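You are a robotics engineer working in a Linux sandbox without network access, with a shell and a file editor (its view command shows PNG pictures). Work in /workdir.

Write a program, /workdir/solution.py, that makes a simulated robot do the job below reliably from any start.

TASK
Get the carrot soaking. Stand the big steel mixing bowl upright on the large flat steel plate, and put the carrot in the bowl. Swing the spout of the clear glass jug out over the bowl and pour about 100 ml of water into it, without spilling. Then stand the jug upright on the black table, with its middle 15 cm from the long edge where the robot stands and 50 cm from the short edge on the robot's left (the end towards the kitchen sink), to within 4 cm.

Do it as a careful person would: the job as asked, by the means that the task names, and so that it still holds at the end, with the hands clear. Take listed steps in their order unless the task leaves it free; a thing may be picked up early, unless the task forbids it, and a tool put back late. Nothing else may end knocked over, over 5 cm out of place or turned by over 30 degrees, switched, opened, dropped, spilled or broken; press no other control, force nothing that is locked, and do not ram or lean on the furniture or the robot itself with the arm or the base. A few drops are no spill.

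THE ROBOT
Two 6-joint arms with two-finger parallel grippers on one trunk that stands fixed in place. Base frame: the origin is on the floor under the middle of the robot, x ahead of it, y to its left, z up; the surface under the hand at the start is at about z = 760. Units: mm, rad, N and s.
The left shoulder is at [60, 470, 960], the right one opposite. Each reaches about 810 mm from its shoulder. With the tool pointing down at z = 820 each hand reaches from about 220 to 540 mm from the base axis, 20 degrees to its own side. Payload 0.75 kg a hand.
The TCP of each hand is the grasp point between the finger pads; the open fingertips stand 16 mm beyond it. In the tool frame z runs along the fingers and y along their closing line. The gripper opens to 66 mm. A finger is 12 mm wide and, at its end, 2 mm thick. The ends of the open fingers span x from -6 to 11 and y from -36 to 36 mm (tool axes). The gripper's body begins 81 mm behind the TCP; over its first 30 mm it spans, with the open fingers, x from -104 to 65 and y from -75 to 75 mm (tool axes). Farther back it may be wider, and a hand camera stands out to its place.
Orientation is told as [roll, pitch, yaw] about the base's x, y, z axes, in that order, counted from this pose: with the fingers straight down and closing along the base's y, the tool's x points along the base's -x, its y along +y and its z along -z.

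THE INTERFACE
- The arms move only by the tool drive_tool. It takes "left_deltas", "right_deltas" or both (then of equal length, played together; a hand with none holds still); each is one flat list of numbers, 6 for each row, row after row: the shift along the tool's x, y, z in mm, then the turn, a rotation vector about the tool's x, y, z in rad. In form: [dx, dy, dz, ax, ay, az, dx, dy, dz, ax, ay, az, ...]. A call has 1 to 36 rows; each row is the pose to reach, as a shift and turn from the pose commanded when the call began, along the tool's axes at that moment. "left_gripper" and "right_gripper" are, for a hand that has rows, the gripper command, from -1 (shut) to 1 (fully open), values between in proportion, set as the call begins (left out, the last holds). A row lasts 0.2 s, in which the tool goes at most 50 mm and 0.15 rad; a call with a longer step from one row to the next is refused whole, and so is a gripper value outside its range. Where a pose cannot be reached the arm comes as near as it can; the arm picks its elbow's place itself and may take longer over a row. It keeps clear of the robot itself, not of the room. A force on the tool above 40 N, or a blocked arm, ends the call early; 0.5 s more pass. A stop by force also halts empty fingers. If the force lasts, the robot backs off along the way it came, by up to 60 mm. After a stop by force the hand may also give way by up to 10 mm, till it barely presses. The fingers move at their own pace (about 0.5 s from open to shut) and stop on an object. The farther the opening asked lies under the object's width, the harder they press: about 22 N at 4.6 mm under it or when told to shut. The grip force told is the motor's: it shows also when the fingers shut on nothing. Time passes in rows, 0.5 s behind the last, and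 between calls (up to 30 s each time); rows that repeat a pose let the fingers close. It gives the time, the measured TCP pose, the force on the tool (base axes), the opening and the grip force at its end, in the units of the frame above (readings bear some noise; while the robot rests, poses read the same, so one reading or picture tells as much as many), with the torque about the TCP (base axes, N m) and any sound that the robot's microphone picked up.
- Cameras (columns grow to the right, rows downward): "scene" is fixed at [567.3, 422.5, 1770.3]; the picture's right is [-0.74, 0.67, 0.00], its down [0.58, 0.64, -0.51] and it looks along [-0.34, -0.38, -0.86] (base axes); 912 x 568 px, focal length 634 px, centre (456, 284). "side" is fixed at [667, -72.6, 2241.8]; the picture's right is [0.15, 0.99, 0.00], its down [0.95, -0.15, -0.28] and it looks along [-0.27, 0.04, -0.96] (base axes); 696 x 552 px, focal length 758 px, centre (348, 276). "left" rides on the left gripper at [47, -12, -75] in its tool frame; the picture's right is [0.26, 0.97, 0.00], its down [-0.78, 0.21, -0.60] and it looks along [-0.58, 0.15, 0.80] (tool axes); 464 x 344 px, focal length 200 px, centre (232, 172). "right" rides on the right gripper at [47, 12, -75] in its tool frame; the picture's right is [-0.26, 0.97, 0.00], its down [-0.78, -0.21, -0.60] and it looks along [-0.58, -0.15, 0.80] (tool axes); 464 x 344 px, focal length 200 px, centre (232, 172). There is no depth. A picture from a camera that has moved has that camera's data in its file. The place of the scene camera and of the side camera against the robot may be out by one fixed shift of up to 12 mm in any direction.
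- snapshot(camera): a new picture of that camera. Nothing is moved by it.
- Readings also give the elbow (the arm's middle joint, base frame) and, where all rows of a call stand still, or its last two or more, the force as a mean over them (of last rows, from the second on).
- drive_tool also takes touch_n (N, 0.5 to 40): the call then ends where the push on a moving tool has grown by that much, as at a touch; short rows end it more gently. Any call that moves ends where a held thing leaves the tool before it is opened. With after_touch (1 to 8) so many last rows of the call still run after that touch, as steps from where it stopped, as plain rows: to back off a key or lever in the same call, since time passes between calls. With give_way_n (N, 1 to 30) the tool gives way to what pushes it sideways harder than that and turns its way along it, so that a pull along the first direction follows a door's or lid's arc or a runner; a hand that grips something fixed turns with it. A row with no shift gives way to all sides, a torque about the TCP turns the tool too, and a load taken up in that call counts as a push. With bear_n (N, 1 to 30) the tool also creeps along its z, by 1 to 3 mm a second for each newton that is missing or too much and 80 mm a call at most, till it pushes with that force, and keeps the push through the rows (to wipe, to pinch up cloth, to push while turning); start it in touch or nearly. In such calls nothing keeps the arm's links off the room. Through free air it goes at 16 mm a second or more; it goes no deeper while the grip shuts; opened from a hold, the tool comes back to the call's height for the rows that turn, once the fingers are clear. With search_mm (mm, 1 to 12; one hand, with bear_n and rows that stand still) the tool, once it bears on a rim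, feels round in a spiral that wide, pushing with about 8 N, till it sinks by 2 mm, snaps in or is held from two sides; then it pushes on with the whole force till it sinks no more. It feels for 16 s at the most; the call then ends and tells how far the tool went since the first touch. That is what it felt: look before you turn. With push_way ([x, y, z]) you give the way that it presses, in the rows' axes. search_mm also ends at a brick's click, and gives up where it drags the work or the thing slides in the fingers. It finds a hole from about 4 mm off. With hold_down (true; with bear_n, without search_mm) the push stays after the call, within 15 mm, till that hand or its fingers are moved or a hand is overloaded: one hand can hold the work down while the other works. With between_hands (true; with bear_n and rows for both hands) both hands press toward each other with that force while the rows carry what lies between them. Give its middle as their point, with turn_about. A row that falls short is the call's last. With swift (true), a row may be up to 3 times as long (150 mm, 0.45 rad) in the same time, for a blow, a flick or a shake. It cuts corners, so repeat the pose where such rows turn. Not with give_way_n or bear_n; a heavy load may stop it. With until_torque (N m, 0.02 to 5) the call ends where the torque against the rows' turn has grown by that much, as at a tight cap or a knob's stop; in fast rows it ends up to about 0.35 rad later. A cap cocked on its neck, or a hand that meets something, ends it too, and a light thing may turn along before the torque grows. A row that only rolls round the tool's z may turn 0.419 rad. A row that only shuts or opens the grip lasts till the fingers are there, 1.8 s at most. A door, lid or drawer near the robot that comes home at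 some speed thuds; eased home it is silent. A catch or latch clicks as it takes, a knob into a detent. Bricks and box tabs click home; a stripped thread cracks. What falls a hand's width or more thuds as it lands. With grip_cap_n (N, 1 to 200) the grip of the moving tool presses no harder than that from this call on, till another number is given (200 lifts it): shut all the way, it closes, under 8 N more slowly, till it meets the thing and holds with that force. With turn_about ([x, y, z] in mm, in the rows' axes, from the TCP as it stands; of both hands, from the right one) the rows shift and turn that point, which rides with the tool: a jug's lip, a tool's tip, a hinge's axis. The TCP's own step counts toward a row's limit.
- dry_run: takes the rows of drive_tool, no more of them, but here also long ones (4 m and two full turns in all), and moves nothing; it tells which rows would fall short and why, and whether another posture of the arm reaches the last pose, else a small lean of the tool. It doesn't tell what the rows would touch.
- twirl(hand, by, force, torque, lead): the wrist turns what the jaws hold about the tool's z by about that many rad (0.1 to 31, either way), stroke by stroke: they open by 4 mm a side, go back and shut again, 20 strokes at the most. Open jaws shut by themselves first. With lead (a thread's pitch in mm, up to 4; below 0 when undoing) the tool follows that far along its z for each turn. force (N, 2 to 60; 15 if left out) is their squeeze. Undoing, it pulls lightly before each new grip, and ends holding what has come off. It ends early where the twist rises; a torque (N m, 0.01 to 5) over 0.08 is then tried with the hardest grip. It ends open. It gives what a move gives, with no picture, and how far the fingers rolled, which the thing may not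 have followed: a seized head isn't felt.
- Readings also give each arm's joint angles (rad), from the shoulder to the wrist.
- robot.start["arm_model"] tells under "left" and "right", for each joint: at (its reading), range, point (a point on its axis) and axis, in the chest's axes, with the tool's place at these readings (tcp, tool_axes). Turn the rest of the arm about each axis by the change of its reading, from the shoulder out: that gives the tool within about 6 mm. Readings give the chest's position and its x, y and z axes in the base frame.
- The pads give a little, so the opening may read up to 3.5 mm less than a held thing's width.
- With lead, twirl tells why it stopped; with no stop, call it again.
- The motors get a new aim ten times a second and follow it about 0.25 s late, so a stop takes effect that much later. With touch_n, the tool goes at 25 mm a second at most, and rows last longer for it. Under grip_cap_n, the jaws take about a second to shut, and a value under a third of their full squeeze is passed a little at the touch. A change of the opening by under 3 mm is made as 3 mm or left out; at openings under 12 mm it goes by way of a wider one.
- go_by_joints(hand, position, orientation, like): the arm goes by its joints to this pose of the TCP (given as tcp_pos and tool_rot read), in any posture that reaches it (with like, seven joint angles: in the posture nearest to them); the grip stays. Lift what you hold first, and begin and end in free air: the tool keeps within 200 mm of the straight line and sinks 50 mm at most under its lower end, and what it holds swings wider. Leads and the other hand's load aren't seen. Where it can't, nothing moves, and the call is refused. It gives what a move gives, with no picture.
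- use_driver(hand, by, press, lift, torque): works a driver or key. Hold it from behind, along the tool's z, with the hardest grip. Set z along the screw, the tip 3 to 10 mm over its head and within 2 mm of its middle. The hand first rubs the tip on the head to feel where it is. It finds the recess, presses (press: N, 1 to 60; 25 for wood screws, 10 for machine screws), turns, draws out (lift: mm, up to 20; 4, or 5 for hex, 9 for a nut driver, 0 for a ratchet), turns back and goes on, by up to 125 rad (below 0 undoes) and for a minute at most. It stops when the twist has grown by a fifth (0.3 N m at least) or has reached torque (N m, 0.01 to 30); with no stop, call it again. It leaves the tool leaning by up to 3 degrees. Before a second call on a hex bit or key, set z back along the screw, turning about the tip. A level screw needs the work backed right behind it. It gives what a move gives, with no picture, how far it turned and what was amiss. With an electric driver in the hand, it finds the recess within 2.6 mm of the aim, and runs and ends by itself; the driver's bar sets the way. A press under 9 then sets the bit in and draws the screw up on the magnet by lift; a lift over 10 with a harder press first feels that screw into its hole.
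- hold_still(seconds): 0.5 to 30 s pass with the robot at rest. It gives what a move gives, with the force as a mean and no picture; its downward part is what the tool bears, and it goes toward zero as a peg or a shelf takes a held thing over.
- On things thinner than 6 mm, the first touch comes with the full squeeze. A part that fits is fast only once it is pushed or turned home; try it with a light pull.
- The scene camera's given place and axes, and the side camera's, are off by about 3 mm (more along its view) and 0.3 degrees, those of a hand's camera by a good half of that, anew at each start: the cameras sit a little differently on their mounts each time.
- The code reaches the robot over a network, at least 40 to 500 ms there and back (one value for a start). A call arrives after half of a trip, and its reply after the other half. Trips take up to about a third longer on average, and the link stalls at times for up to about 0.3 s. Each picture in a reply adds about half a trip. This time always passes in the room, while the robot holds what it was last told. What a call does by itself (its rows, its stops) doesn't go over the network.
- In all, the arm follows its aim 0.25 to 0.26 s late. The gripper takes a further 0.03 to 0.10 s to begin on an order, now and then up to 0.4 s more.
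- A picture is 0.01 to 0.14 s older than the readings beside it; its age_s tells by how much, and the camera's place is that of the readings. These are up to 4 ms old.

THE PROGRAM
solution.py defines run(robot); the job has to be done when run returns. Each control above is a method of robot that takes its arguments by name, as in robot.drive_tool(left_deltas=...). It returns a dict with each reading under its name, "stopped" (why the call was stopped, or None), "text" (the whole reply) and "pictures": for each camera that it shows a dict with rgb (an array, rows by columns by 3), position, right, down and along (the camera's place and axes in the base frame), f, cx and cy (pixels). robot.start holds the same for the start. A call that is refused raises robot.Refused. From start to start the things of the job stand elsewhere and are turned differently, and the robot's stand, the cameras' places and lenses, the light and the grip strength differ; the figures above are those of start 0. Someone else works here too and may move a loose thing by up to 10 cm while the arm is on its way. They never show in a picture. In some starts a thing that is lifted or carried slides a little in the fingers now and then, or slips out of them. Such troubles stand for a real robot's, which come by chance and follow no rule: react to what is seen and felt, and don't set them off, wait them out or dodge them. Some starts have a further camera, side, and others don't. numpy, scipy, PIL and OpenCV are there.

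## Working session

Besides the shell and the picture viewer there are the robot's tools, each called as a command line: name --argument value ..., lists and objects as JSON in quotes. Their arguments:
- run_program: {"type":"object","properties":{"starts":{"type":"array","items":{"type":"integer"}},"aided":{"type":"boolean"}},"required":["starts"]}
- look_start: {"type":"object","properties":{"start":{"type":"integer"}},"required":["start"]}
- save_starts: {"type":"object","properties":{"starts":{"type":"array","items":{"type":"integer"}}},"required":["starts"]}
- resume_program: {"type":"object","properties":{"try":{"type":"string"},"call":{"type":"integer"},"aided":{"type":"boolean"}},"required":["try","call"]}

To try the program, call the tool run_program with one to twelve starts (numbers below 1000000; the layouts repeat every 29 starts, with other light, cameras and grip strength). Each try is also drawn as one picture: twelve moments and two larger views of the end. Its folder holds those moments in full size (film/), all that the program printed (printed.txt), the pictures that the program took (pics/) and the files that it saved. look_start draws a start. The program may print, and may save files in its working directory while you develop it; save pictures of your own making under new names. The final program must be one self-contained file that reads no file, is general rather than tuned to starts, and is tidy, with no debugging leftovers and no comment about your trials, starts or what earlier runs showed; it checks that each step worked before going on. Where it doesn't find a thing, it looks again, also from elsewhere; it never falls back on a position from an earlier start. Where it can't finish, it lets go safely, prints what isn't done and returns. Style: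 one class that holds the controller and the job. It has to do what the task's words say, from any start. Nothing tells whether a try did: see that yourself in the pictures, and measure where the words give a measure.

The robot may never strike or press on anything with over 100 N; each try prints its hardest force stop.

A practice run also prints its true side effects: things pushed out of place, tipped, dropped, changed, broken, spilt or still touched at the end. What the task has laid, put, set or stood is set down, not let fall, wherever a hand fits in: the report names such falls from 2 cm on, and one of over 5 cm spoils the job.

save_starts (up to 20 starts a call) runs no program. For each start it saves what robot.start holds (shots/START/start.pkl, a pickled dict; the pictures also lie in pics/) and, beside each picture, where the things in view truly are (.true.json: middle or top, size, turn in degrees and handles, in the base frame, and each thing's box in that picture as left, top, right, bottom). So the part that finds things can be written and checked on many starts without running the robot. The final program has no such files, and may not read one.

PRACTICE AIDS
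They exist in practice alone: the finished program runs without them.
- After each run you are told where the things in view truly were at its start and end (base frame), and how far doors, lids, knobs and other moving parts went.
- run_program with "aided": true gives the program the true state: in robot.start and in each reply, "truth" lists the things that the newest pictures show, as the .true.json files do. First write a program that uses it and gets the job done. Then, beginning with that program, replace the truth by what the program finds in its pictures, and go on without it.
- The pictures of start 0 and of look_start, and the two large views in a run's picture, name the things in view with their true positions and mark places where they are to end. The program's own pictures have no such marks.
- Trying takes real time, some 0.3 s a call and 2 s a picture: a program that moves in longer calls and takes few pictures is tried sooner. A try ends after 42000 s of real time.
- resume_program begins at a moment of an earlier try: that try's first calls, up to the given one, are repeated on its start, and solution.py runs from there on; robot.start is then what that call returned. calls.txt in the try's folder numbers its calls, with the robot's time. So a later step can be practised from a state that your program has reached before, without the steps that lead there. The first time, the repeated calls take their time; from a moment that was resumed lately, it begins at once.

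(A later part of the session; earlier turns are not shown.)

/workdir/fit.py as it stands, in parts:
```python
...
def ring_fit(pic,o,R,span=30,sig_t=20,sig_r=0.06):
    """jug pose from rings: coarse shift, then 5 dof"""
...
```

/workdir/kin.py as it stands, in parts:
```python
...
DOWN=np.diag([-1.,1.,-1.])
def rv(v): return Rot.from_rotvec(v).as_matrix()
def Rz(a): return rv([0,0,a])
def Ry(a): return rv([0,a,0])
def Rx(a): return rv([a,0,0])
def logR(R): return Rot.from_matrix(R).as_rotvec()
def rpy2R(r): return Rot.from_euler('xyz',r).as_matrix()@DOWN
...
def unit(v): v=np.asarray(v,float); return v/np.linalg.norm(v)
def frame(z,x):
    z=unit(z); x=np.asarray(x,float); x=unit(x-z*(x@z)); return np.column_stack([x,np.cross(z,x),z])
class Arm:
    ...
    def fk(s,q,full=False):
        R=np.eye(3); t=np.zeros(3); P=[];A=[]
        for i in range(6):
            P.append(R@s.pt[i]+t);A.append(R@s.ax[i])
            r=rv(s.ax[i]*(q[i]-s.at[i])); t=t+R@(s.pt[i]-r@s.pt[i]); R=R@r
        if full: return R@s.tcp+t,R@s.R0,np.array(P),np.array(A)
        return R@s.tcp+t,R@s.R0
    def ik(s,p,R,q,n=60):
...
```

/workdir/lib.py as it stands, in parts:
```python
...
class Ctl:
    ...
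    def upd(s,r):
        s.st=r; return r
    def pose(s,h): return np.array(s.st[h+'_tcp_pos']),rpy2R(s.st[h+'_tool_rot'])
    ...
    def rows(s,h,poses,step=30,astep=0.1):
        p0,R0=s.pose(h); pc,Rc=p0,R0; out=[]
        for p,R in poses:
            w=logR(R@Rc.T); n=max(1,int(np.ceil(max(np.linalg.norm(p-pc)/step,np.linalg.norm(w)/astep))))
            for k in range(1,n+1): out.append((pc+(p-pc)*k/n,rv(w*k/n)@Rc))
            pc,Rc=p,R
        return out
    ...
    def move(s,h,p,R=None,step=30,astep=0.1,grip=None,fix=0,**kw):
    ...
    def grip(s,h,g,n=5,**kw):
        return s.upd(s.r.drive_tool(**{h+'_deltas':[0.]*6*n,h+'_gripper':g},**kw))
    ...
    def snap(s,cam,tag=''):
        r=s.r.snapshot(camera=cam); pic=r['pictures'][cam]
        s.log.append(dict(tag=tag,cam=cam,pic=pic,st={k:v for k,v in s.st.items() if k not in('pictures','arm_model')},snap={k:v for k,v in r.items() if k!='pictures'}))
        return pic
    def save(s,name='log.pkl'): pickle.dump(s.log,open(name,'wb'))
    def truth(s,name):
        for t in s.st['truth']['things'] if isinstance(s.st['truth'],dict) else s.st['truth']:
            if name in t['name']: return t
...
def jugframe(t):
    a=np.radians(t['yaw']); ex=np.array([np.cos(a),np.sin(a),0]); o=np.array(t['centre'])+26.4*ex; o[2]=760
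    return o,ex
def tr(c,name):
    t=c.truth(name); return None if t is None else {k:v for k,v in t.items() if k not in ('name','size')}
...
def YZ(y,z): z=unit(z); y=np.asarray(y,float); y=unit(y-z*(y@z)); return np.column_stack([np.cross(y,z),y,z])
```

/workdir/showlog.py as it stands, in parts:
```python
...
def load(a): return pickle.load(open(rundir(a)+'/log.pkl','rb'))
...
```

run_program --starts '[1]' --aided true

```text
start 1: the program ran to its end; ended at 164 s after 97 calls; force stops 0; side effects: none; picture: runs/006_start1/film.png
truly, at the start (base frame, mm): steel mixing bowl middle [360.0, -200.0, 822.0], turned 90.0 degrees; large steel plate middle [331.0, 76.0, 772.0], turned 4.0 degrees; carrot middle [334.0, -441.0, 776.0], turned -91.0 degrees; glass jug middle [297.0, 310.0, 873.0], turned 179.0 degrees; black glass table top [350.0, -100.0, 760.0], turned 90.0 degrees; big burner knob middle [510.0, -197.0, 843.0], turned to 0.0 degrees (shut 0.0, open 160.0); small burner knob middle [510.0, 163.0, 843.0], turned to 0.0 degrees (shut 0.0, open 160.0); banana leaf middle [659.0, -197.0, 950.0], its own corners [[721.0, -299.0, 954.0], [702.0, -86.0, 955.0], [598.0, -95.0, 959.0], [616.0, -308.0, 958.0]], 100% lying open; white plate middle [685.0, -197.0, 944.0], turned 90.0 degrees
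truly, at the end (base frame, mm): steel mixing bowl middle [360.0, -200.0, 822.0], turned 90.0 degrees; large steel plate middle [331.0, 76.0, 772.0], turned 4.0 degrees; carrot middle [334.0, -441.0, 776.0], turned -91.0 degrees; glass jug middle [332.0, 309.0, 873.0], turned 169.0 degrees; black glass table top [350.0, -100.0, 760.0], turned 90.0 degrees; small burner knob middle [510.0, 163.0, 843.0], turned to 0.0 degrees (shut 0.0, open 160.0); big burner knob middle [510.0, -197.0, 843.0], turned to 0.0 degrees (shut 0.0, open 160.0); idli pot lid middle [578.0, 470.0, 909.0], turned 90.0 degrees; banana leaf middle [659.0, -197.0, 950.0], its own corners [[721.0, -299.0, 954.0], [702.0, -86.0, 955.0], [598.0, -95.0, 959.0], [616.0, -308.0, 958.0]], 100% lying open; idli pot middle [578.0, 470.0, 821.0], turned 118.0 degrees; white plate middle [685.0, -197.0, 944.0], turned 90.0 degrees; beetroot idli middle [756.0, 34.0, 910.0]; beetroot idli middle [714.0, -26.0, 910.0]; tall glass middle [730.0, 428.0, 844.0], turned 90.0 degrees
truly, parts that move: big burner knob turns from 0 (shut) to 160 (open) degrees: 0 at the start, 0 to 0 on the way, 0 at the end; small burner knob turns from 0 (shut) to 160 (open) degrees: 0 at the start, 0 to 0 on the way, 0 at the end
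0 shut [ 23. -23.  61.] tilt 1 z 758.0 w 5.8 33.0
0 up [ 24. -24.  60.] tilt 5 z 778.0 w 5.8 33.4
0 26 [ 24. -24.  61.] tilt 5 z 780.0 w 5.8 33.3
0 22 [ 24. -24.  61.] tilt 4 z 782.0 w 5.8 20.5
0 19 [ 24. -23.  61.] tilt 4 z 783.0 w 5.8 19.9
0 16 [ 23. -23.  62.] tilt 2 z 786.0 w 6.5 18.7
0 13 [ 22. -21.  62.] tilt 1 z 789.0 w 7.1 15.5
0 10 [ 21. -20.  63.] tilt 0 z 789.0 w 7.1 10.8
0 8 [ 23. -16.  93.] tilt 3 z 758.0 w 3.1 6.2
1 shut [ 23. -24.  87.] tilt 1 z 759.0 w 3.7 32.6
1 up [ 24. -16.  89.] tilt 2 z 783.0 w 3.1 32.6
1 26 [ 24. -15.  88.] tilt 2 z 784.0 w 3.1 33.4
1 22 [ 24. -16.  88.] tilt 3 z 784.0 w 3.1 20.1
1 19 [ 24. -15.  88.] tilt 3 z 784.0 w 3.1 20.4
1 16 [ 24. -15.  88.] tilt 3 z 785.0 w 3.4 16.9
1 13 [ 24. -14.  89.] tilt 4 z 784.0 w 3.4 13.4
1 10 [ 24. -14.  89.] tilt 4 z 784.0 w 3.7 10.3
1 8 [ 23. -14.  88.] tilt 4 z 784.0 w 3.7 10.0
1 6 [ 21. -13.  92.] tilt 5 z 779.0 w 3.7 8.1
2 shut [-21. -75.  13.] tilt 1 z 759.0 w 10.2 33.1
2 up [-21. -75.  14.] tilt 0 z 795.0 w 10.2 33.3
2 26 [-21. -76.  13.] tilt 0 z 796.0 w 10.2 33.1
2 22 [-28. -74.  11.] tilt 4 z 787.0 w 11.6 21.4
2 19 [-28. -73.  11.] tilt 4 z 787.0 w 11.6 21.4
2 16 [-28. -58.  42.] tilt 22 z 744.0 w 15.6 15.4
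3 shut [-22. -74.  32.] tilt 0 z 760.0 w 13.6 33.0
3 up [-31. -70.  32.] tilt 5 z 775.0 w 14.6 33.1
3 26 [-31. -70.  31.] tilt 5 z 776.0 w 14.6 33.2
3 22 [-34. -61.  46.] tilt 15 z 750.0 w 18.0 20.4
```

```bash
cd /workdir; cat > solution.py <<'E'
import sys,os; sys.path.insert(0,'/workdir')
from lib import *
def run(robot):
    c=Ctl(robot); rng=np.random.default_rng(0); D=[]
    cmd={h:c.pose(h) for h in('left','right')}
    for k in range(70):
        a={}
        for h,sg in(('left',1),('right',-1)):
            p0,R0=cmd[h]
            if k%3==0:
                p=np.array([rng.uniform(280,500),sg*rng.uniform(200,550),rng.uniform(1060,1150)]); R=Rz(rng.uniform(-.7,.7))@Ry(rng.uniform(-0.7,0.0))@Rx(rng.uniform(-.3,.3))@DOWN
            else:
                m=rng.choice([0.3,1.]); p=p0+rng.normal(size=3)*12*m; R=rv(rng.normal(size=3)*0.04*m)@R0
            a[h]=(R0.T@(p-p0),logR(R0.T@R)); cmd[h]=(p,R)
        n=int(max(max(np.linalg.norm(d)/30,np.linalg.norm(w)/0.1) for d,w in a.values()))+1
        r=robot.drive_tool(**{h+'_deltas':[float(x) for i in range(1,n+1) for x in np.r_[d,w]*i/n] for h,(d,w) in a.items()})
        D.append((dict(cmd),{k:v for k,v in r.items() if k!='pictures'},'m'))
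        if r['stopped']: print(k,r['stopped'])
        if k%10==9:
            for t in(1,3,8): r=robot.hold_still(seconds=t); D.append((dict(cmd),r,'h'))
    pickle.dump((robot.start['arm_model'],robot.start['chest position'],D),open('d.pkl','wb'))
    r=robot.drive_tool(left_deltas=[0.]*30,left_gripper=-1,right_deltas=[0.]*30,right_gripper=-1); print(r['left_grasp_force'],r['right_grasp_force'],r['left_gripper_width'])
E
```

```text
(no output)
```

run_program --starts '[0,8]'

```text
start 0: the program ran to its end; ended at 203 s after 92 calls; force stops 0; side effects: none; picture: runs/007_start0/film.png
truly, at the start (base frame, mm): steel mixing bowl middle [360.0, -200.0, 822.0], turned 90.0 degrees; large steel plate middle [370.0, 70.0, 772.0], turned 90.0 degrees; carrot middle [352.0, -434.0, 776.0], turned 73.0 degrees; glass jug middle [386.0, 285.0, 873.0], turned -180.0 degrees; black glass table top [350.0, -100.0, 760.0], turned 90.0 degrees; small burner knob middle [510.0, 163.0, 843.0], turned to 0.0 degrees (shut 0.0, open 160.0); big burner knob middle [510.0, -197.0, 843.0], turned to 0.0 degrees (shut 0.0, open 160.0); banana leaf middle [659.0, -197.0, 950.0], its own corners [[721.0, -299.0, 954.0], [702.0, -86.0, 955.0], [598.0, -95.0, 959.0], [616.0, -308.0, 958.0]], 100% lying open; white plate middle [685.0, -197.0, 944.0], turned 90.0 degrees
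truly, at the end (base frame, mm): steel mixing bowl middle [360.0, -200.0, 822.0], turned 90.0 degrees; large steel plate middle [370.0, 70.0, 772.0], turned 90.0 degrees; carrot middle [352.0, -434.0, 776.0], turned 73.0 degrees; glass jug middle [386.0, 285.0, 873.0], turned -180.0 degrees; black glass table top [350.0, -100.0, 760.0], turned 90.0 degrees; idli pot lid middle [578.0, 470.0, 909.0], turned 90.0 degrees; banana leaf middle [659.0, -197.0, 950.0], its own corners [[721.0, -299.0, 954.0], [702.0, -86.0, 955.0], [598.0, -95.0, 959.0], [616.0, -308.0, 958.0]], 100% lying open; big burner knob middle [510.0, -197.0, 843.0], turned to 0.0 degrees (shut 0.0, open 160.0); white plate middle [685.0, -197.0, 944.0], turned 90.0 degrees; idli pot middle [578.0, 470.0, 821.0], turned 118.0 degrees; steel spoon middle [734.0, -272.0, 953.0], turned 92.0 degrees; small burner knob middle [510.0, 163.0, 843.0], turned to 0.0 degrees (shut 0.0, open 160.0); tall glass middle [730.0, 428.0, 844.0], turned 90.0 degrees; cauliflower middle [330.0, 615.0, 826.0], turned 90.0 degrees; batter tub middle [555.0, -475.0, 813.0], turned 90.0 degrees; beetroot idli middle [714.0, -26.0, 910.0]
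truly, parts that move: small burner knob turns from 0 (shut) to 160 (open) degrees: 0 at the start, 0 to 0 on the way, 0 at the end; big burner knob turns from 0 (shut) to 160 (open) degrees: 0 at the start, 0 to 0 on the way, 0 at the end; mixer knob turns from 0 (shut) to 60 (open) degrees: 0 at the start, 0 to 0 on the way, 0 at the end
15.2 16.0 0.0

start 8: the program ran to its end; ended at 196 s after 92 calls; force stops 0; side effects: none; picture: runs/007_start8/film.png
truly, at the start (base frame, mm): steel mixing bowl middle [360.0, -200.0, 822.0], turned 90.0 degrees; large steel plate middle [370.0, 70.0, 772.0], turned 90.0 degrees; carrot middle [323.0, -427.0, 776.0], turned 83.0 degrees; glass jug middle [386.0, 285.0, 873.0], turned -180.0 degrees; black glass table top [350.0, -100.0, 760.0], turned 90.0 degrees; big burner knob middle [510.0, -197.0, 843.0], turned to 0.0 degrees (shut 0.0, open 160.0); banana leaf middle [659.0, -197.0, 950.0], its own corners [[721.0, -299.0, 954.0], [702.0, -86.0, 955.0], [598.0, -95.0, 959.0], [616.0, -308.0, 958.0]], 100% lying open; small burner knob middle [510.0, 163.0, 843.0], turned to 0.0 degrees (shut 0.0, open 160.0); white plate middle [685.0, -197.0, 944.0], turned 90.0 degrees; steel spoon middle [734.0, -272.0, 953.0], turned 92.0 degrees; batter tub middle [555.0, -475.0, 813.0], turned 90.0 degrees
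truly, at the end (base frame, mm): steel mixing bowl middle [360.0, -200.0, 822.0], turned 90.0 degrees; large steel plate middle [370.0, 70.0, 772.0], turned 90.0 degrees; carrot middle [323.0, -427.0, 776.0], turned 83.0 degrees; glass jug middle [386.0, 285.0, 873.0], turned -180.0 degrees; black glass table top [350.0, -100.0, 760.0], turned 90.0 degrees; idli pot lid middle [578.0, 470.0, 909.0], turned 90.0 degrees; banana leaf middle [659.0, -197.0, 950.0], its own corners [[721.0, -299.0, 954.0], [702.0, -86.0, 955.0], [598.0, -95.0, 959.0], [616.0, -308.0, 958.0]], 100% lying open; big burner knob middle [510.0, -197.0, 843.0], turned to 0.0 degrees (shut 0.0, open 160.0); white plate middle [685.0, -197.0, 944.0], turned 90.0 degrees; idli pot middle [578.0, 470.0, 821.0], turned 118.0 degrees; steel spoon middle [734.0, -272.0, 953.0], turned 92.0 degrees; small burner knob middle [510.0, 163.0, 843.0], turned to 0.0 degrees (shut 0.0, open 160.0); tall glass middle [730.0, 428.0, 844.0], turned 90.0 degrees; cauliflower middle [330.0, 615.0, 826.0], turned 90.0 degrees; batter tub middle [555.0, -475.0, 813.0], turned 90.0 degrees; beetroot idli middle [714.0, -26.0, 910.0]
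truly, parts that move: big burner knob turns from 0 (shut) to 160 (open) degrees: 0 at the start, 0 to 0 on the way, 0 at the end; small burner knob turns from 0 (shut) to 160 (open) degrees: 0 at the start, 0 to 0 on the way, 0 at the end
17.6 17.8 0.0
```

```bash
cd /workdir; cat > t5.py <<'E'
from kin import *; import pickle
np.set_printoptions(precision=3,suppress=True,linewidth=170)
for s in (0,8):
  am,ch,D=pickle.load(open(f'runs/007_start{s}/d.pkl','rb'))
  for h in('left','right'):
    A=Arm({'arm_model':am,'chest position':ch},h); O=[];T=[];DQ=[];E=[];qp=A.at;K=[]
    for cmd,r,kind in D:
        q=np.array(r[h+'_joint angles'])[A.idx]; p,R,P,Ax=A.fk(q,True); pm=np.array(r[h+'_tcp_pos']); Rm=rpy2R(r[h+'_tool_rot'])
        E.append(np.r_[pm-p,1000*logR(Rm@R.T)])
        qc,e=A.ik(*cmd[h],q); qm,e=A.ik(pm,Rm,q)
        J=np.vstack([np.cross(Ax,p-P).T/1000,Ax.T]); T.append(J.T@np.r_[r[h+'_force'],r[h+'_wrist_torque']]); O.append(qc-qm); DQ.append(qm-qp); qp=qm; K.append(kind)
    O,T,DQ,E=map(np.array,(O,T,DQ,E)); m=np.array(K)=='m'
    print(s,h,'fk err',E.mean(0),E.std(0))
    for j in range(6):
        c=np.linalg.lstsq(np.c_[T[m,j],np.ones(m.sum())],O[m,j])[0]; res=O[m,j]-np.c_[T[m,j],np.ones(m.sum())]@c
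        up=m&(DQ[:,j]>0.015); dn=m&(DQ[:,j]<-0.015)
        print(' j',j,'kp %.0f c0 %.4f res %.4f | off up %.4f+-%.4f dn %.4f+-%.4f | tau up %.2f dn %.2f'%(-1/c[0],c[1],res.std(),O[up,j].mean(),O[up,j].std(),O[dn,j].mean(),O[dn,j].std(),T[up,j].mean(),T[dn,j].mean()))
    if s==0 and h=='left':
        for k in (9,10,11,12,22,23,24,25): print(K[k],O[k],T[k])
E
python3 t5.py
```

```text
0 left fk err [ 0.089  0.111  0.025 -0.072 -0.022  0.104] [0.182 0.27  0.297 0.825 1.082 1.058]
 j 0 kp 489 c0 0.0133 res 0.0099 | off up 0.0178+-0.0137 dn 0.0130+-0.0088 | tau up -0.42 dn 0.16
 j 1 kp -159 c0 -0.0037 res 0.0132 | off up 0.0164+-0.0043 dn -0.0162+-0.0076 | tau up 1.52 dn -0.28
 j 2 kp 457 c0 -0.0079 res 0.0050 | off up 0.0008+-0.0071 dn -0.0202+-0.0048 | tau up -4.36 dn 5.52
 j 3 kp 1134 c0 -0.0189 res 0.0088 | off up -0.0163+-0.0086 dn -0.0228+-0.0101 | tau up 0.04 dn 0.09
 j 4 kp -870 c0 0.0006 res 0.0089 | off up 0.0082+-0.0058 dn -0.0048+-0.0087 | tau up 1.36 dn -1.09
 j 5 kp 18 c0 0.0110 res 0.0103 | off up 0.0153+-0.0103 dn 0.0076+-0.0106 | tau up -0.03 dn 0.02
m [ 0.011 -0.003 -0.006 -0.014 -0.004 -0.002] [-0.148 -0.745 -2.77  -0.01  -1.754 -0.008]
h [ 0.009 -0.004 -0.005 -0.012 -0.001 -0.002] [-0.568 -1.191 -3.719 -0.099 -2.373  0.012]
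h [ 0.009 -0.004 -0.007 -0.014 -0.    -0.001] [-0.501 -1.009 -2.854 -0.1   -1.764  0.01 ]
h [ 0.008 -0.002 -0.009 -0.014  0.    -0.002] [-0.44  -0.062 -1.302 -0.163 -0.966  0.013]
m [ 0.019  0.019 -0.024 -0.029  0.017  0.02 ] [-0.465  1.14   4.974  0.46   2.381 -0.003]
h [ 0.02   0.016 -0.017 -0.031  0.011  0.024] [-0.439  0.988  4.521  0.36   2.125 -0.032]
h [ 0.02   0.015 -0.015 -0.031  0.012  0.024] [-0.224  0.742  3.444  0.399  1.609  0.034]
h [ 0.021  0.014 -0.012 -0.031  0.01   0.025] [ 0.136 -0.025  1.328  0.23   0.707 -0.011]
0 right fk err [0.028 0.143 0.062 0.173 0.303 0.205] [0.191 0.234 0.315 0.863 1.022 0.977]
 j 0 kp 433 c0 0.0093 res 0.0075 | off up 0.0135+-0.0084 dn 0.0050+-0.0061 | tau up -0.15 dn 0.33
 j 1 kp -194 c0 -0.0023 res 0.0146 | off up 0.0129+-0.0042 dn -0.0151+-0.0126 | tau up 1.35 dn -0.16
 j 2 kp 468 c0 -0.0050 res 0.0048 | off up 0.0031+-0.0073 dn -0.0156+-0.0041 | tau up -4.00 dn 5.13
 j 3 kp 335 c0 -0.0112 res 0.0075 | off up -0.0070+-0.0072 dn -0.0151+-0.0075 | tau up -0.23 dn 0.03
 j 4 kp -973 c0 0.0017 res 0.0068 | off up 0.0070+-0.0054 dn -0.0036+-0.0057 | tau up 2.43 dn -2.00
 j 5 kp 12 c0 0.0067 res 0.0074 | off up 0.0111+-0.0080 dn 0.0025+-0.0056 | tau up -0.03 dn 0.02
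8 left fk err [-0.211 -0.054 -0.011 -0.251  0.007  0.042] [0.183 0.283 0.298 0.886 1.151 0.961]
 j 0 kp 368 c0 0.0154 res 0.0113 | off up 0.0200+-0.0169 dn 0.0141+-0.0107 | tau up -0.19 dn 0.24
 j 1 kp -190 c0 -0.0031 res 0.0132 | off up 0.0141+-0.0044 dn -0.0156+-0.0072 | tau up 1.25 dn -0.38
 j 2 kp 506 c0 -0.0058 res 0.0053 | off up 0.0019+-0.0060 dn -0.0144+-0.0069 | tau up -4.01 dn 4.75
 j 3 kp 1840 c0 -0.0199 res 0.0102 | off up -0.0165+-0.0098 dn -0.0250+-0.0115 | tau up 0.08 dn 0.10
 j 4 kp -974 c0 -0.0004 res 0.0083 | off up 0.0054+-0.0060 dn -0.0051+-0.0082 | tau up 1.17 dn -1.19
 j 5 kp 15 c0 0.0133 res 0.0109 | off up 0.0169+-0.0127 dn 0.0111+-0.0113 | tau up -0.02 dn 0.00
8 right fk err [-0.242  0.019 -0.171 -0.026  0.146 -0.091] [0.22  0.258 0.32  0.955 1.06  0.969]
 j 0 kp 366 c0 0.0061 res 0.0076 | off up 0.0089+-0.0087 dn 0.0028+-0.0081 | tau up -0.26 dn 0.37
 j 1 kp -165 c0 -0.0004 res 0.0127 | off up 0.0132+-0.0042 dn -0.0117+-0.0129 | tau up 1.08 dn -0.16
 j 2 kp 450 c0 -0.0040 res 0.0051 | off up 0.0033+-0.0069 dn -0.0147+-0.0055 | tau up -3.24 dn 4.57
 j 3 kp 164 c0 -0.0077 res 0.0078 | off up -0.0033+-0.0075 dn -0.0118+-0.0082 | tau up -0.19 dn 0.05
 j 4 kp -827 c0 0.0008 res 0.0063 | off up 0.0066+-0.0041 dn -0.0045+-0.0060 | tau up 2.05 dn -1.58
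 j 5 kp 17 c0 0.0040 res 0.0080 | off up 0.0075+-0.0083 dn 0.0016+-0.0069 | tau up -0.02 dn 0.01
```

```bash
cd /workdir; cat > t5.py <<'E'
from kin import *; import pickle
np.set_printoptions(precision=4,suppress=True,linewidth=170)
for s in (0,8):
  am,ch,D=pickle.load(open(f'runs/007_start{s}/d.pkl','rb')); st=pickle.load(open(f'shots/{s}/start.pkl','rb'))
  for h in('left','right'):
    A=Arm({'arm_model':am,'chest position':ch},h); O=[];DQ=[];qp=A.at;K=[];EP=[]
    p0=np.array(st[h+'_tcp_pos']); R0=rpy2R(st[h+'_tool_rot']); C=DOWN@R0.T
    cm=[(p0+C@(c[h][0]-p0),C@c[h][1]) for c,_,_ in D]
    dp=np.mean([np.array(r[h+'_tcp_pos'])-c[0] for c,(_,r,k) in zip(cm,D)],0); print(s,h,'mean meas-cmd',dp)
    for c,(_,r,kind) in zip(cm,D):
        q=np.array(r[h+'_joint angles'])[A.idx]; pm=np.array(r[h+'_tcp_pos']); Rm=rpy2R(r[h+'_tool_rot'])
        qc,e=A.ik(c[0]+dp,c[1],q); qm,e=A.ik(pm,Rm,q)
        O.append(qc-qm); DQ.append(qm-qp); qp=qm; K.append(kind)
    O,DQ=map(np.array,(O,DQ)); m=np.array(K)=='m'
    for j in range(6):
        up=m&(DQ[:,j]>0.015); dn=m&(DQ[:,j]<-0.015)
        print(' j',j,'off up %.4f+-%.4f dn %.4f+-%.4f'%(O[up,j].mean(),O[up,j].std(),O[dn,j].mean(),O[dn,j].std()))
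    if s==0 and h=='left':
        for k in list(range(0,13))+[22,23,24,25]: print(K[k],O[k],DQ[k])
E
python3 t5.py
```

```text
0 left mean meas-cmd [-0.2018  1.077  -0.3061]
 j 0 off up 0.0085+-0.0066 dn 0.0024+-0.0045
 j 1 off up 0.0039+-0.0052 dn -0.0254+-0.0068
 j 2 off up 0.0228+-0.0070 dn 0.0046+-0.0066
 j 3 off up -0.0067+-0.0057 dn -0.0132+-0.0066
 j 4 off up -0.0124+-0.0051 dn -0.0235+-0.0072
 j 5 off up 0.0108+-0.0073 dn 0.0025+-0.0083
m [-0.0006 -0.0312  0.0227 -0.009  -0.0198  0.0054] [-0.4947 -0.2949  0.5482 -0.2226 -0.4015 -1.1334]
m [ 0.0035 -0.0287  0.0223 -0.0086 -0.0236  0.0067] [ 0.0061  0.0001  0.0059  0.0001 -0.0073  0.017 ]
m [ 0.0103 -0.0296  0.0246 -0.0169 -0.0238  0.0155] [ 0.0475 -0.0206  0.0499 -0.033  -0.0453  0.0532]
m [ 0.0006 -0.0012  0.0057 -0.006  -0.0137  0.0079] [-0.3364  0.0887 -0.3177  0.3567  0.095   0.0206]
m [-0.0003 -0.0158  0.0194 -0.003  -0.0187  0.0057] [-0.0032  0.0005 -0.0019  0.0123  0.0074  0.0061]
m [ 0.0054 -0.0026  0.0066 -0.0077 -0.0121 -0.0031] [ 0.0083  0.0557 -0.1548 -0.019   0.1379 -0.0591]
m [ 0.0082 -0.0344  0.023  -0.0148 -0.0156  0.0145] [ 0.0707 -0.0188  0.092  -0.3499 -0.0611  0.3968]
m [-0.0011  0.0039  0.0004 -0.007  -0.0125  0.0041] [-0.0022  0.0345 -0.1374 -0.0017  0.0488 -0.0036]
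m [ 0.0053 -0.0029  0.012  -0.0072 -0.0181  0.0145] [-0.0011  0.0052 -0.0199  0.0075  0.0062  0.0055]
m [ 0.0052 -0.019   0.0213 -0.0056 -0.0257 -0.0064] [ 0.1235 -0.0103  0.0964  0.3578 -0.2314 -0.486 ]
h [ 0.0031 -0.0201  0.0222 -0.0038 -0.0233 -0.0067] [ 0.0021  0.0011 -0.001  -0.0018 -0.0024  0.0003]
h [ 0.0035 -0.0192  0.0198 -0.006  -0.0222 -0.0057] [-0.0004 -0.0009  0.0024  0.0022 -0.0012 -0.001 ]
h [ 0.0021 -0.0174  0.0177 -0.0054 -0.0216 -0.0071] [ 0.0015 -0.0018  0.0021 -0.0006 -0.0005  0.0014]
m [ 0.0085  0.0111 -0.0042 -0.0184 -0.0046  0.0174] [-0.0247  0.0589 -0.1114  0.0655  0.0877 -0.0642]
h [ 0.0096  0.0081  0.0025 -0.0204 -0.0104  0.0224] [-0.0011  0.003  -0.0067  0.0021  0.0058 -0.0051]
h [ 0.0099  0.0077  0.0047 -0.0205 -0.0101  0.022 ] [-0.0003  0.0004 -0.0022  0.0001 -0.0003  0.0004]
h [ 0.011   0.0061  0.0077 -0.0207 -0.0114  0.0225] [-0.0011  0.0016 -0.0031  0.0003  0.0013 -0.0006]
0 right mean meas-cmd [ 0.0191 -0.9119 -1.4346]
 j 0 off up 0.0089+-0.0062 dn -0.0001+-0.0043
 j 1 off up 0.0056+-0.0039 dn -0.0209+-0.0130
 j 2 off up 0.0171+-0.0083 dn -0.0005+-0.0047
 j 3 off up -0.0031+-0.0060 dn -0.0118+-0.0058
 j 4 off up -0.0069+-0.0048 dn -0.0167+-0.0054
 j 5 off up 0.0109+-0.0053 dn -0.0012+-0.0042
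8 left mean meas-cmd [0.3447 1.6323 1.0514]
 j 0 off up 0.0080+-0.0092 dn 0.0009+-0.0060
 j 1 off up 0.0040+-0.0050 dn -0.0229+-0.0067
 j 2 off up 0.0195+-0.0057 dn 0.0051+-0.0081
 j 3 off up -0.0040+-0.0065 dn -0.0131+-0.0068
 j 4 off up -0.0113+-0.0049 dn -0.0204+-0.0069
 j 5 off up 0.0093+-0.0083 dn 0.0031+-0.0073
8 right mean meas-cmd [-0.0377 -0.244  -0.6993]
 j 0 off up 0.0070+-0.0056 dn -0.0001+-0.0046
 j 1 off up 0.0033+-0.0054 dn -0.0204+-0.0134
 j 2 off up 0.0177+-0.0075 dn 0.0007+-0.0065
 j 3 off up -0.0013+-0.0046 dn -0.0103+-0.0057
 j 4 off up -0.0076+-0.0043 dn -0.0174+-0.0055
 j 5 off up 0.0120+-0.0054 dn 0.0019+-0.0040
```

```bash
cd /workdir; cat >> lib.py <<'E'
PLAY=np.array([0.004,0.013,0.009,0.004,0.0055,0.0045])
class C2(Ctl):
    def __init__(s,robot):
        import copy
        s.r=robot; s.st=robot.start; s.log=[]
        st=robot.start if 'arm_model' in robot.start else pickle.load(open('/workdir/shots/0/start.pkl','rb'))
        s.arm={h:Arm(st,h) for h in ('left','right')}
        s.slack={h:np.zeros(6) for h in s.arm}
    def play(s,h,path,grip=None,comp=True,**kw):
        A=s.arm[h]
        while path:
            part,path=path[:34],path[34:]
            p0,R0=s.pose(h); q,_=A.ik(p0,R0,s.q(h)); sl=s.slack[h]; pc,Rc=A.fk(q+sl); d=[]
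            for p,R in part:
                qn,e=A.ik(p,R,q)
                if e>3: print('IK short',np.round(p),round(e,1))
                if comp: sl=np.clip(sl+np.clip(4*(qn-q),-PLAY,PLAY),-PLAY,PLAY)
                q=qn; p,R=A.fk(q+sl)
                d+=list(Rc.T@(p-pc))+list(logR(Rc.T@R))
            a={h+'_deltas':[float(x) for x in d]}
            if grip is not None: a[h+'_gripper']=grip
            r=s.upd(s.r.drive_tool(**a,**kw)); s.slack[h]=sl
            if r['stopped']: print('STOP',r['stopped']); s.slack[h]=np.zeros(6); break
        return s.st
    def via(s,h,poses,step=25,astep=0.1,grip=None,**kw):
        return s.play(h,s.rows(h,[(np.array(p,float),R) for p,R in poses],step,astep),grip,**kw)
    def err(s,h,p,R,tag=''):
        p0,R0=s.pose(h); print(tag,'err',np.round(p0-p,1),np.round(np.degrees(logR(R0@R.T)),1),'F',s.st[h+'_force'],'w',s.st[h+'_gripper_width'],s.st[h+'_grasp_force'])
def dirv(a): return np.array([np.cos(a),np.sin(a),0.])
E
cat > prep.py <<'E'
from lib import *; from fit import *
def prep(c):
    h='right'; B=np.array(c.truth('mixing bowl')['centre']); B[2]=760; P=np.array(c.truth('steel plate')['centre']); P[2]=760
    def grasp(C,a,lean=np.radians(20)):
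        u=dirv(a); z=-np.cos(lean)*Z-np.sin(lean)*u
        return C+u*123+Z*120+z*18,YZ(-u,z)
    a0=np.radians(-120); G,R=grasp(B,a0)
    pre=G-R[:,2]*60
    c.via(h,[(pre+Z*60,R),(pre,R)]); c.err(h,pre,R); c.snap(h,'bowl pre')
    c.move(h,G,R,step=10); c.err(h,G,R); c.snap(h,'bowl at')
    c.grip(h,-1); c.err(h,G,R); print(tr(c,'mixing'))
    c.move('left',[300,470,1150],DOWN)
    c.move(h,G+Z*70,R,step=8); c.err(h,G+Z*70,R); print(tr(c,'mixing')); c.snap(h,'bowl up')
    G2,R2=grasp(P,np.radians(-120))
    c.move(h,G2+Z*70,R2,step=15); c.err(h,G2+Z*70,R2); print(tr(c,'mixing')); c.snap(h,'bowl over')
    for dz in (30,20,10,5,0,-5):
        c.move(h,G2+Z*dz,R2,step=5); c.err(h,G2+Z*dz,R2,dz); print(tr(c,'mixing'))
    c.grip(h,0.5); p,R=c.pose(h); c.via(h,[(p-R[:,2]*70,R),(p-R[:,2]*70+Z*80,R)],step=12); print(tr(c,'mixing'))
    t=c.truth('carrot'); ex=dirv(np.radians(t['yaw'])); C=np.array(t['centre']); print(t)
    R=frame(-Z,ex if ex[1]>0 else -ex)
    c.move(h,C+Z*250,R,grip=1); c.snap(h,'carrot'); c.move(h,C+Z*100,R); c.snap(h,'carrot')
    c.move(h,C+Z*6,R,step=10); c.err(h,C+Z*6,R); c.snap(h,'carrot'); c.grip(h,-1); c.err(h,C+Z*6,R); print(tr(c,'carrot'))
    c.move(h,C+Z*220,R,step=15); print(tr(c,'carrot')); c.snap(h,'carrot up')
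    R2=frame(-Z+0.2*dirv(np.radians(60)),dirv(np.radians(150)))
    c.move(h,P+Z*236-40*dirv(np.radians(60)),R2); c.snap(h,'over');
    for z in (100,70,60,50,40):
        c.move(h,P+Z*z,R2,step=10); c.err(h,P+Z*z,R2,z); print(tr(c,'carrot'))
    c.grip(h,0.5); print(tr(c,'carrot')); c.move(h,P+Z*236-40*dirv(np.radians(60)),R2); c.snap(h,'after'); print(tr(c,'carrot'),tr(c,'mixing'))
    c.move(h,[300,-200,1100],DOWN); c.snap('scene')
E
cat > solution.py <<'E'
import sys,os; sys.path.insert(0,'/workdir')
from prep import *
def run(robot):
    c=C2(robot); prep(c); c.save()
E
```

```text
(no output)
```

run_program --starts '[0]' --aided true

```text
start 0: the program ran to its end; ended at 66 s after 39 calls; force stops 0; side effects: none; picture: runs/008_start0/film.png
truly, at the start (base frame, mm): steel mixing bowl middle [360.0, -200.0, 822.0], turned 90.0 degrees; large steel plate middle [370.0, 70.0, 772.0], turned 90.0 degrees; carrot middle [352.0, -434.0, 776.0], turned 73.0 degrees; glass jug middle [386.0, 285.0, 873.0], turned -180.0 degrees; black glass table top [350.0, -100.0, 760.0], turned 90.0 degrees; small burner knob middle [510.0, 163.0, 843.0], turned to 0.0 degrees (shut 0.0, open 160.0); big burner knob middle [510.0, -197.0, 843.0], turned to 0.0 degrees (shut 0.0, open 160.0); banana leaf middle [659.0, -197.0, 950.0], its own corners [[721.0, -299.0, 954.0], [702.0, -86.0, 955.0], [598.0, -95.0, 959.0], [616.0, -308.0, 958.0]], 100% lying open; white plate middle [685.0, -197.0, 944.0], turned 90.0 degrees
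truly, at the end (base frame, mm): steel mixing bowl middle [374.0, 72.0, 826.0], turned 93.0 degrees; large steel plate middle [371.0, 73.0, 772.0], turned 90.0 degrees; carrot middle [390.0, 52.0, 795.0], turned 156.0 degrees; glass jug middle [386.0, 285.0, 873.0], turned -180.0 degrees; black glass table top [350.0, -100.0, 760.0], turned 90.0 degrees; big burner knob middle [510.0, -197.0, 843.0], turned to 0.0 degrees (shut 0.0, open 160.0); cauliflower middle [330.0, 615.0, 826.0], turned 90.0 degrees; idli pot lid middle [578.0, 470.0, 909.0], turned 90.0 degrees; banana leaf middle [659.0, -197.0, 950.0], its own corners [[721.0, -299.0, 954.0], [702.0, -86.0, 955.0], [598.0, -95.0, 959.0], [616.0, -308.0, 958.0]], 100% lying open; white plate middle [685.0, -197.0, 944.0], turned 90.0 degrees; idli pot middle [578.0, 470.0, 821.0], turned 118.0 degrees
truly, parts that move: small burner knob turns from 0 (shut) to 160 (open) degrees: 0 at the start, 0 to 0 on the way, 0 at the end; big burner knob turns from 0 (shut) to 160 (open) degrees: 0 at the start, 0 to 0 on the way, 0 at the end
.8] w 11.7 22.5
{'centre': [373.0, 66.0, 855.0], 'yaw': 93.0, 'tilt': 2, 'foot_top_z': [788.0, 922.0]}
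20 err [-0.3  0.9  0.4] [ 0.1 -0.1 -0.1] F [1.7, 2.4, 3.1] w 11.7 21.4
{'centre': [371.0, 67.0, 846.0], 'yaw': 93.0, 'tilt': 2, 'foot_top_z': [780.0, 913.0]}
10 err [ 1.1  0.5 -1. ] [-0.   0.2 -0.1] F [0.3, 3.2, 4.0] w 11.7 22.1
{'centre': [373.0, 67.0, 835.0], 'yaw': 93.0, 'tilt': 2, 'foot_top_z': [768.0, 901.0]}
5 err [ 0.1 -0.8 -0.5] [ 0.  -0.2 -0.3] F [1.7, 1.6, 3.2] w 11.7 22.3
{'centre': [372.0, 65.0, 831.0], 'yaw': 93.0, 'tilt': 2, 'foot_top_z': [763.0, 898.0]}
0 err [-1.3 -0.4  1.5] [0.  0.3 0.2] F [-4.5, -7.8, 3.4] w 11.7 22.3
{'centre': [370.0, 66.0, 828.0], 'yaw': 93.0, 'tilt': 1, 'foot_top_z': [761.0, 894.0]}
-5 err [1.5 2.4 3.7] [ 0.6 -0.3  0.1] F [0.2, -0.7, 6.5] w 11.7 22.3
{'centre': [373.0, 70.0, 827.0], 'yaw': 93.0, 'tilt': 1, 'foot_top_z': [763.0, 891.0]}
{'centre': [373.0, 70.0, 826.0], 'yaw': 93.0, 'tilt': 0, 'foot_top_z': [764.0, 889.0]}
{'name': 'carrot', 'centre': [352.0, -434.0, 776.0], 'size': [167.0, 33.0, 32.0], 'yaw': 73.0, 'tilt': 0, 'foot_top_z': [760.0, 792.0]}
 err [-0.9 -1.4 -0.1] [0.3 0.  0. ] F [3.8, 1.9, 7.8] w 65.6 0.0
 err [-1.1 -2.  -1.3] [-0.2 -0.2 -0.1] F [-0.9, 0.2, 6.3] w 22.2 22.5
{'centre': [351.0, -434.0, 776.0], 'yaw': 73.0, 'tilt': 0, 'foot_top_z': [760.0, 792.0]}
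{'centre': [354.0, -429.0, 988.0], 'yaw': 74.0, 'tilt': 1, 'foot_top_z': [971.0, 1005.0]}
100 err [ 1.7  0.7 -0.5] [-0.3 -0.2  0. ] F [-15.4, -27.4, 0.4] w 22.0 21.6
{'centre': [370.0, 65.0, 855.0], 'yaw': 152.0, 'tilt': 11, 'foot_top_z': [832.0, 878.0]}
70 err [-0.2 -1.3 -4.6] [-0.2  0.1 -0.1] F [4.9, 9.9, 4.7] w 22.0 22.2
{'centre': [368.0, 64.0, 820.0], 'yaw': 152.0, 'tilt': 11, 'foot_top_z': [798.0, 843.0]}
60 err [-1.  -1.1  0.9] [-0.3  0.4  0. ] F [-14.2, -26.6, 2.5] w 22.0 22.0
{'centre': [368.0, 64.0, 816.0], 'yaw': 153.0, 'tilt': 10, 'foot_top_z': [795.0, 837.0]}
50 err [1.9 3.  6.9] [ 1.1 -0.7 -0. ] F [9.7, 16.1, 10.2] w 22.0 22.1
{'centre': [371.0, 68.0, 812.0], 'yaw': 153.0, 'tilt': 10, 'foot_top_z': [794.0, 831.0]}
40 err [ 2.7  4.5 15.6] [ 1.7 -1.   0. ] F [11.0, 18.5, 18.7] w 22.0 22.0
{'centre': [372.0, 69.0, 812.0], 'yaw': 153.0, 'tilt': 6, 'foot_top_z': [794.0, 830.0]}
{'centre': [372.0, 69.0, 812.0], 'yaw': 153.0, 'tilt': 6, 'foot_top_z': [795.0, 830.0]}
{'centre': [390.0, 52.0, 795.0], 'yaw': 156.0, 'tilt': 155, 'foot_top_z': [761.0, 828.0]} {'centre': [374.0, 72.0, 826.0], 'yaw': 93.0, 'tilt': 0, 'foot_top_z': [764.0, 889.0]}
```

```bash
cd /workdir; tail -4 runs/008_start0/calls.txt; cat >> prep.py <<'E'
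LIP=np.array([62,0,226.])
def look_at(h,campos,target,up_tool_x):
    # tool pose that puts hand camera at campos looking at target
    pc,Rc=CAM[h]; Rc=Rot.from_matrix(Rc).as_matrix()
    al=unit(np.array(target,float)-campos); dn=-np.asarray(up_tool_x,float); dn=unit(dn-al*(dn@al)); Rw=np.column_stack([np.cross(dn,al),dn,al])
    R=Rw@Rc.T; return campos-R@pc,R
def jug_grasp(c,gam=26,zg=178,h='left'):
    o,ex=jugframe(c.truth('jug')); RJ=np.column_stack([ex,np.cross(Z,ex),Z]); sh=c.arm[h].pt[1]
    rad=unit((sh-o)*[1,1,0]); D=np.arctan2(np.cross(rad,ex)[2],rad@ex)
    best=None
    for sg in(1,-1):
        g=np.radians(gam)*sg; u=np.array([-np.cos(g),np.sin(g),0]); t=np.array([-np.sin(g),-np.cos(g),0])*sg
        Rg=frame(-Z,-t); G=47*u+zg*Z
        q0=c.q(h); q0[5]=0; q,e=c.arm[h].ik(o+RJ@G+Z*100,RJ@Rg,q0)
        if best is None or abs(q[5])+e<best[0]: best=(abs(q[5])+e,G,Rg)
    _,G,Rg=best; R=RJ@Rg
    look=o+Z*300+R[:,0]*30
    c.move(h,look,R,grip=1); pic=c.snap(h,'look'); o2,R2,sc=ring_fit(pic,o,RJ); d=o2+R2@[0,0,192]-o-[0,0,192]; print('corr',d,sc)
    Gw=o+d*0.7+RJ@G
    c.move(h,Gw+Z*70,R,grip=0.0); c.snap(h,'pre'); c.move(h,Gw,R,step=10); c.err(h,Gw,R); c.snap(h,'at'); print(tr(c,'jug'))
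    c.grip(h,-1,n=6); c.err(h,Gw,R);c.snap(h,'shut'); print(tr(c,'jug'))
    return G,Rg,Gw,R
def pour_pose(B,d,th,G,Rg,zmin=935,off=0):
    RJ=rv(np.cross(Z,d)*th)@np.column_stack([d,np.cross(Z,d),Z])
    low=min((RJ@(np.array(p)-LIP))[2] for p in[(50,0,0),(62,0,60),(62,0,226)])
    lip=B*[1,1,0]+Z*(zmin-low)+d*(off+max(0,np.radians(65)-th)*130)
    return lip+RJ@(G-LIP),RJ@Rg
E
cat > solution.py <<'E'
import sys,os; sys.path.insert(0,'/workdir')
from prep import *
def run(robot):
    c=C2(robot); h='left'; c.snap('scene'); c.upd(robot.hold_still(seconds=0.5))
    B=np.array(c.truth('mixing bowl')['centre']); B[2]=764
    G,Rg,Gw,R=jug_grasp(c)
    def rel(tag):
        p,Rr=c.pose(h); t=c.truth('jug'); print(tag,np.round(Rr.T@(t['centre']-p)),'tilt',t['tilt'],'tool %.1f'%np.degrees(np.arccos(-Rr[2,2])),'w',c.st[h+'_gripper_width'],np.round(c.q(h)[3:],2),[l for l in c.st['text'].split('\n') if not l.startswith(('left','right','chest','time'))])
    rel('shut'); c.move(h,Gw+Z*160,R,step=10); rel('up'); c.snap(h,'up')
    d=unit((c.arm[h].pt[1]-B)*[1,1,0])
    c.via(h,[pour_pose(B,d,np.radians(t),G,Rg) for t in range(0,31,10)],step=15,astep=0.06); rel(30)
    c.via(h,[pour_pose(B,d,np.radians(t),G,Rg) for t in range(35,66,5)],step=15,astep=0.06); rel(65)
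    u=dirv(np.radians(-135)); p,Rr=look_at('right',B+u*135+Z*260,B+u*(-90),u); print(p,Rr[:,2])
    c.move('right',p+u*60+Z*40,Rr,grip=1); c.move('right',p,Rr); c.snap('right','65');c.snap('scene','65');c.snap('left','65')
    for t in range(68,96,2):
        c.via(h,[pour_pose(B,d,np.radians(t),G,Rg)],astep=0.01); rel(t); c.snap('right',str(t)); c.upd(robot.hold_still(seconds=3)); rel(t); c.snap('right',str(t)+'b')
        if t%4==0: c.snap('scene',str(t));c.snap('left',str(t))
    c.save()
E
```

```text
36 62.9 s drive_tool
37 63.0 s snapshot
38 65.6 s drive_tool
39 65.8 s snapshot
```

resume_program --try "runs/008_start0" --call 38 --aided true

```text
start 0: the program crashed; ended at 128 s after 33 calls; force stops 5, the hardest at 40 N; side effects: jug tipped; jug is still touched; jug does not stay where it was left; picture: runs/009_start0/film.png
truly, at the start (base frame, mm): steel mixing bowl middle [360.0, -200.0, 822.0], turned 90.0 degrees; large steel plate middle [370.0, 70.0, 772.0], turned 90.0 degrees; carrot middle [352.0, -434.0, 776.0], turned 73.0 degrees; glass jug middle [386.0, 285.0, 873.0], turned -180.0 degrees; black glass table top [350.0, -100.0, 760.0], turned 90.0 degrees; small burner knob middle [510.0, 163.0, 843.0], turned to 0.0 degrees (shut 0.0, open 160.0); big burner knob middle [510.0, -197.0, 843.0], turned to 0.0 degrees (shut 0.0, open 160.0); banana leaf middle [659.0, -197.0, 950.0], its own corners [[721.0, -299.0, 954.0], [702.0, -86.0, 955.0], [598.0, -95.0, 959.0], [616.0, -308.0, 958.0]], 100% lying open; white plate middle [685.0, -197.0, 944.0], turned 90.0 degrees
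truly, at the end (base frame, mm): steel mixing bowl middle [393.0, 4.0, 826.0], turned 110.0 degrees; large steel plate middle [380.0, 46.0, 772.0], turned 92.0 degrees; carrot middle [413.0, -11.0, 795.0], turned 172.0 degrees; glass jug middle [487.0, -6.0, 1022.0], turned 95.0 degrees; black glass table top [350.0, -100.0, 760.0], turned 90.0 degrees; small burner knob middle [510.0, 163.0, 843.0], turned to 0.0 degrees (shut 0.0, open 160.0); big burner knob middle [510.0, -197.0, 843.0], turned to 0.0 degrees (shut 0.0, open 160.0); beetroot idli middle [714.0, -26.0, 910.0]; beetroot idli middle [756.0, 34.0, 910.0]; banana leaf middle [659.0, -197.0, 950.0], its own corners [[721.0, -299.0, 954.0], [702.0, -86.0, 955.0], [598.0, -95.0, 959.0], [616.0, -308.0, 958.0]], 100% lying open; idli stand middle [765.0, -17.0, 926.0], turned 90.0 degrees; white plate middle [685.0, -197.0, 944.0], turned 90.0 degrees; beetroot idli middle [774.0, -68.0, 910.0]; beetroot idli middle [816.0, -8.0, 910.0]; steel spoon middle [734.0, -272.0, 953.0], turned 92.0 degrees
truly, parts that move: small burner knob turns from 0 (shut) to 160 (open) degrees: 0 at the start, 0 to 0 on the way, 0 at the end; big burner knob turns from 0 (shut) to 160 (open) degrees: 0 at the start, 0 to 0 on the way, 0 at the end
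he force on the tool passed its limit at 40 N (the readings are from after the stop); the commanded pose is now the measured one
STOP stopped in row 10 (left hand): the force on the tool passed its limit at 40 N (the readings are from after the stop) (hand on the other arm); the commanded pose is now the measured one
68 [ -5. -22.  78.] tilt 15 tool 14.4 w 3.5 [-0.03  1.4  -1.21] ['stops so far: 4, the hardest at 40 N', 'stopped in row 10 (left hand): the force on the tool passed its limit at 40 N (the readings are from after the stop) (hand on the other arm); the commanded pose is now the measured one']
68 [ -6. -22.  78.] tilt 15 tool 14.4 w 3.5 [-0.03  1.4  -1.21] ['stops so far: 4, the hardest at 40 N']
STOP stopped in row 2 (left hand): the force on the tool passed its limit at 40 N (the readings are from after the stop) (hand on the other arm); the commanded pose is now the measured one
70 [ -8. -49.  70.] tilt 38 tool 53.3 w 16.1 [ 0.07  0.47 -1.29] ['stops so far: 5, the hardest at 40 N', 'stopped in row 2 (left hand): the force on the tool passed its limit at 40 N (the readings are from after the stop) (hand on the other arm); the commanded pose is now the measured one']
70 [ -9. -49.  70.] tilt 38 tool 53.0 w 15.6 [ 0.07  0.47 -1.29] ['stops so far: 5, the hardest at 40 N']
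IK short [ 439.   25. 1078.] 14.6
IK short [ 438.   24. 1078.] 42.3
Traceback (most recent call last):
  File "solution.py", line 16, in run
    c.via(h,[pour_pose(B,d,np.radians(t),G,Rg)],astep=0.01); rel(t); c.snap('right',str(t)); c.upd(robot.hold_still(seconds=3)); rel(t); c.snap('right',str(t)+'b')
    ~~~~~^^^^^^^^^^^^^^^^^^^^^^^^^^^^^^^^^^^^^^^^^^^^^^^^^^
  File "/workdir/lib.py", line 92, in via
    return s.play(h,s.rows(h,[(np.array(p,float),R) for p,R in poses],step,astep),grip,**kw)
           ~~~~~~^^^^^^^^^^^^^^^^^^^^^^^^^^^^^^^^^^^^^^^^^^^^^^^^^^^^^^^^^^^^^^^^^^^^^^^^^^^
  File "/workdir/lib.py", line 88, in play
    r=s.upd(s.r.drive_tool(**a,**kw)); s.slack[h]=sl
            ~~~~~~~~~~~~~~^^^^^^^^^^
Refused: row 1 steps farther than a row can; nothing moved
```

```bash
cd /workdir; head -c 3000 runs/009_start0/printed.txt | cut -c1-330; ls runs/009_start0
```

```text
corr [ 1.90155721 -6.69441244  5.96825267] 0.704757809638977
 err [-1.2  0.1 -0.1] [ 0.1 -0.  -0.2] F [2.7, -0.6, 6.8] w 33.0 0.1
{'centre': [386.0, 285.0, 873.0], 'yaw': -180.0, 'tilt': 0, 'foot_top_z': [760.0, 986.0]}
 err [ 0.1  0.6 -1.5] [ 0.3 -0.6 -0.4] F [5.0, -1.5, 8.9] w 6.4 21.8
{'centre': [388.0, 286.0, 873.0], 'yaw': 178.0, 'tilt': 1, 'foot_top_z': [758.0, 989.0]}
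shut [ -7. -21.  67.] tilt 1 tool 0.7 w 6.4 [-0.01  1.2  -0.66] []
up [ -2. -15.  71.] tilt 7 tool 1.4 w 6.4 [ 0.01  1.74 -0.66] []
STOP stopped in row 23 (left hand): the force on the tool passed its limit at 40 N (the readings are from after the stop); the commanded pose is now the measured one
30 [  1. -26.  72.] tilt 10 tool 13.7 w 5.1 [-0.01  1.66 -1.15] ['stops so far: 1, the hardest at 40 N', 'stopped in row 23 (left hand): the force on the tool passed its limit at 40 N (the readings are from after the stop); the commanded pose is now the measured one']
STOP stopped in row 4 (left hand): the force on the tool passed its limit at 40 N (the readings are from after the stop); the commanded pose is now the measured one
65 [  2. -26.  72.] tilt 11 tool 15.0 w 4.8 [ 0.    1.53 -1.16] ['stops so far: 2, the hardest at 40 N', 'stopped in row 4 (left hand): the force on the tool passed its limit at 40 N (the readings are from after the stop); the commanded pose is now the measured one']
[316.35260176  14.83358118 952.7125694 ] [ 0.05294275  0.04957721 -0.99736611]
STOP stopped in row 3 (right hand): the force on the tool passed its limit at 40 N (the readings are from after the stop); the commanded pose is now the measured one
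STOP stopped in row 10 (left hand): the force on the tool passed its limit at 40 N (the readings are from after the stop) (hand on the other arm); the commanded pose is now the measured one
68 [ -5. -22.  78.] tilt 15 tool 14.4 w 3.5 [-0.03  1.4  -1.21] ['stops so far: 4, the hardest at 40 N', 'stopped in row 10 (left hand): the force on the tool passed its limit at 40 N (the readings are from after the stop) (hand on the other arm); the commanded pose is now the measured one']
68 [ -6. -22.  78.] tilt 15 tool 14.4 w 3.5 [-0.03  1.4  -1.21] ['stops so far: 4, the hardest at 40 N']
STOP stopped in row 2 (left hand): the force on the tool passed its limit at 40 N (the readings are from after the stop) (hand on the other arm); the commanded pose is now the measured one
70 [ -8. -49.  70.] tilt 38 tool 53.3 w 16.1 [ 0.07  0.47 -1.29] ['stops so far: 5, the hardest at 40 N', 'stopped in row 2 (left hand): the force on the tool passed its limit at 40 N (the readings are from after the stop) (hand on the other arm); the commanded pose is now the measured one']
70 [ -9. -49.  70.] tilt 38 tool 53.0 w 15.6 [ 0.07  0.47 -1.29] ['stops so far: 5, the hardest at 40 N']
IK short [ 439.   25. 1078.] 14.6
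IK short [ 438.   24. 1078.] 42.3
Traceback (most recent call last):
calls.txt
film
film.png
pics
printed.txt
solution.py
```

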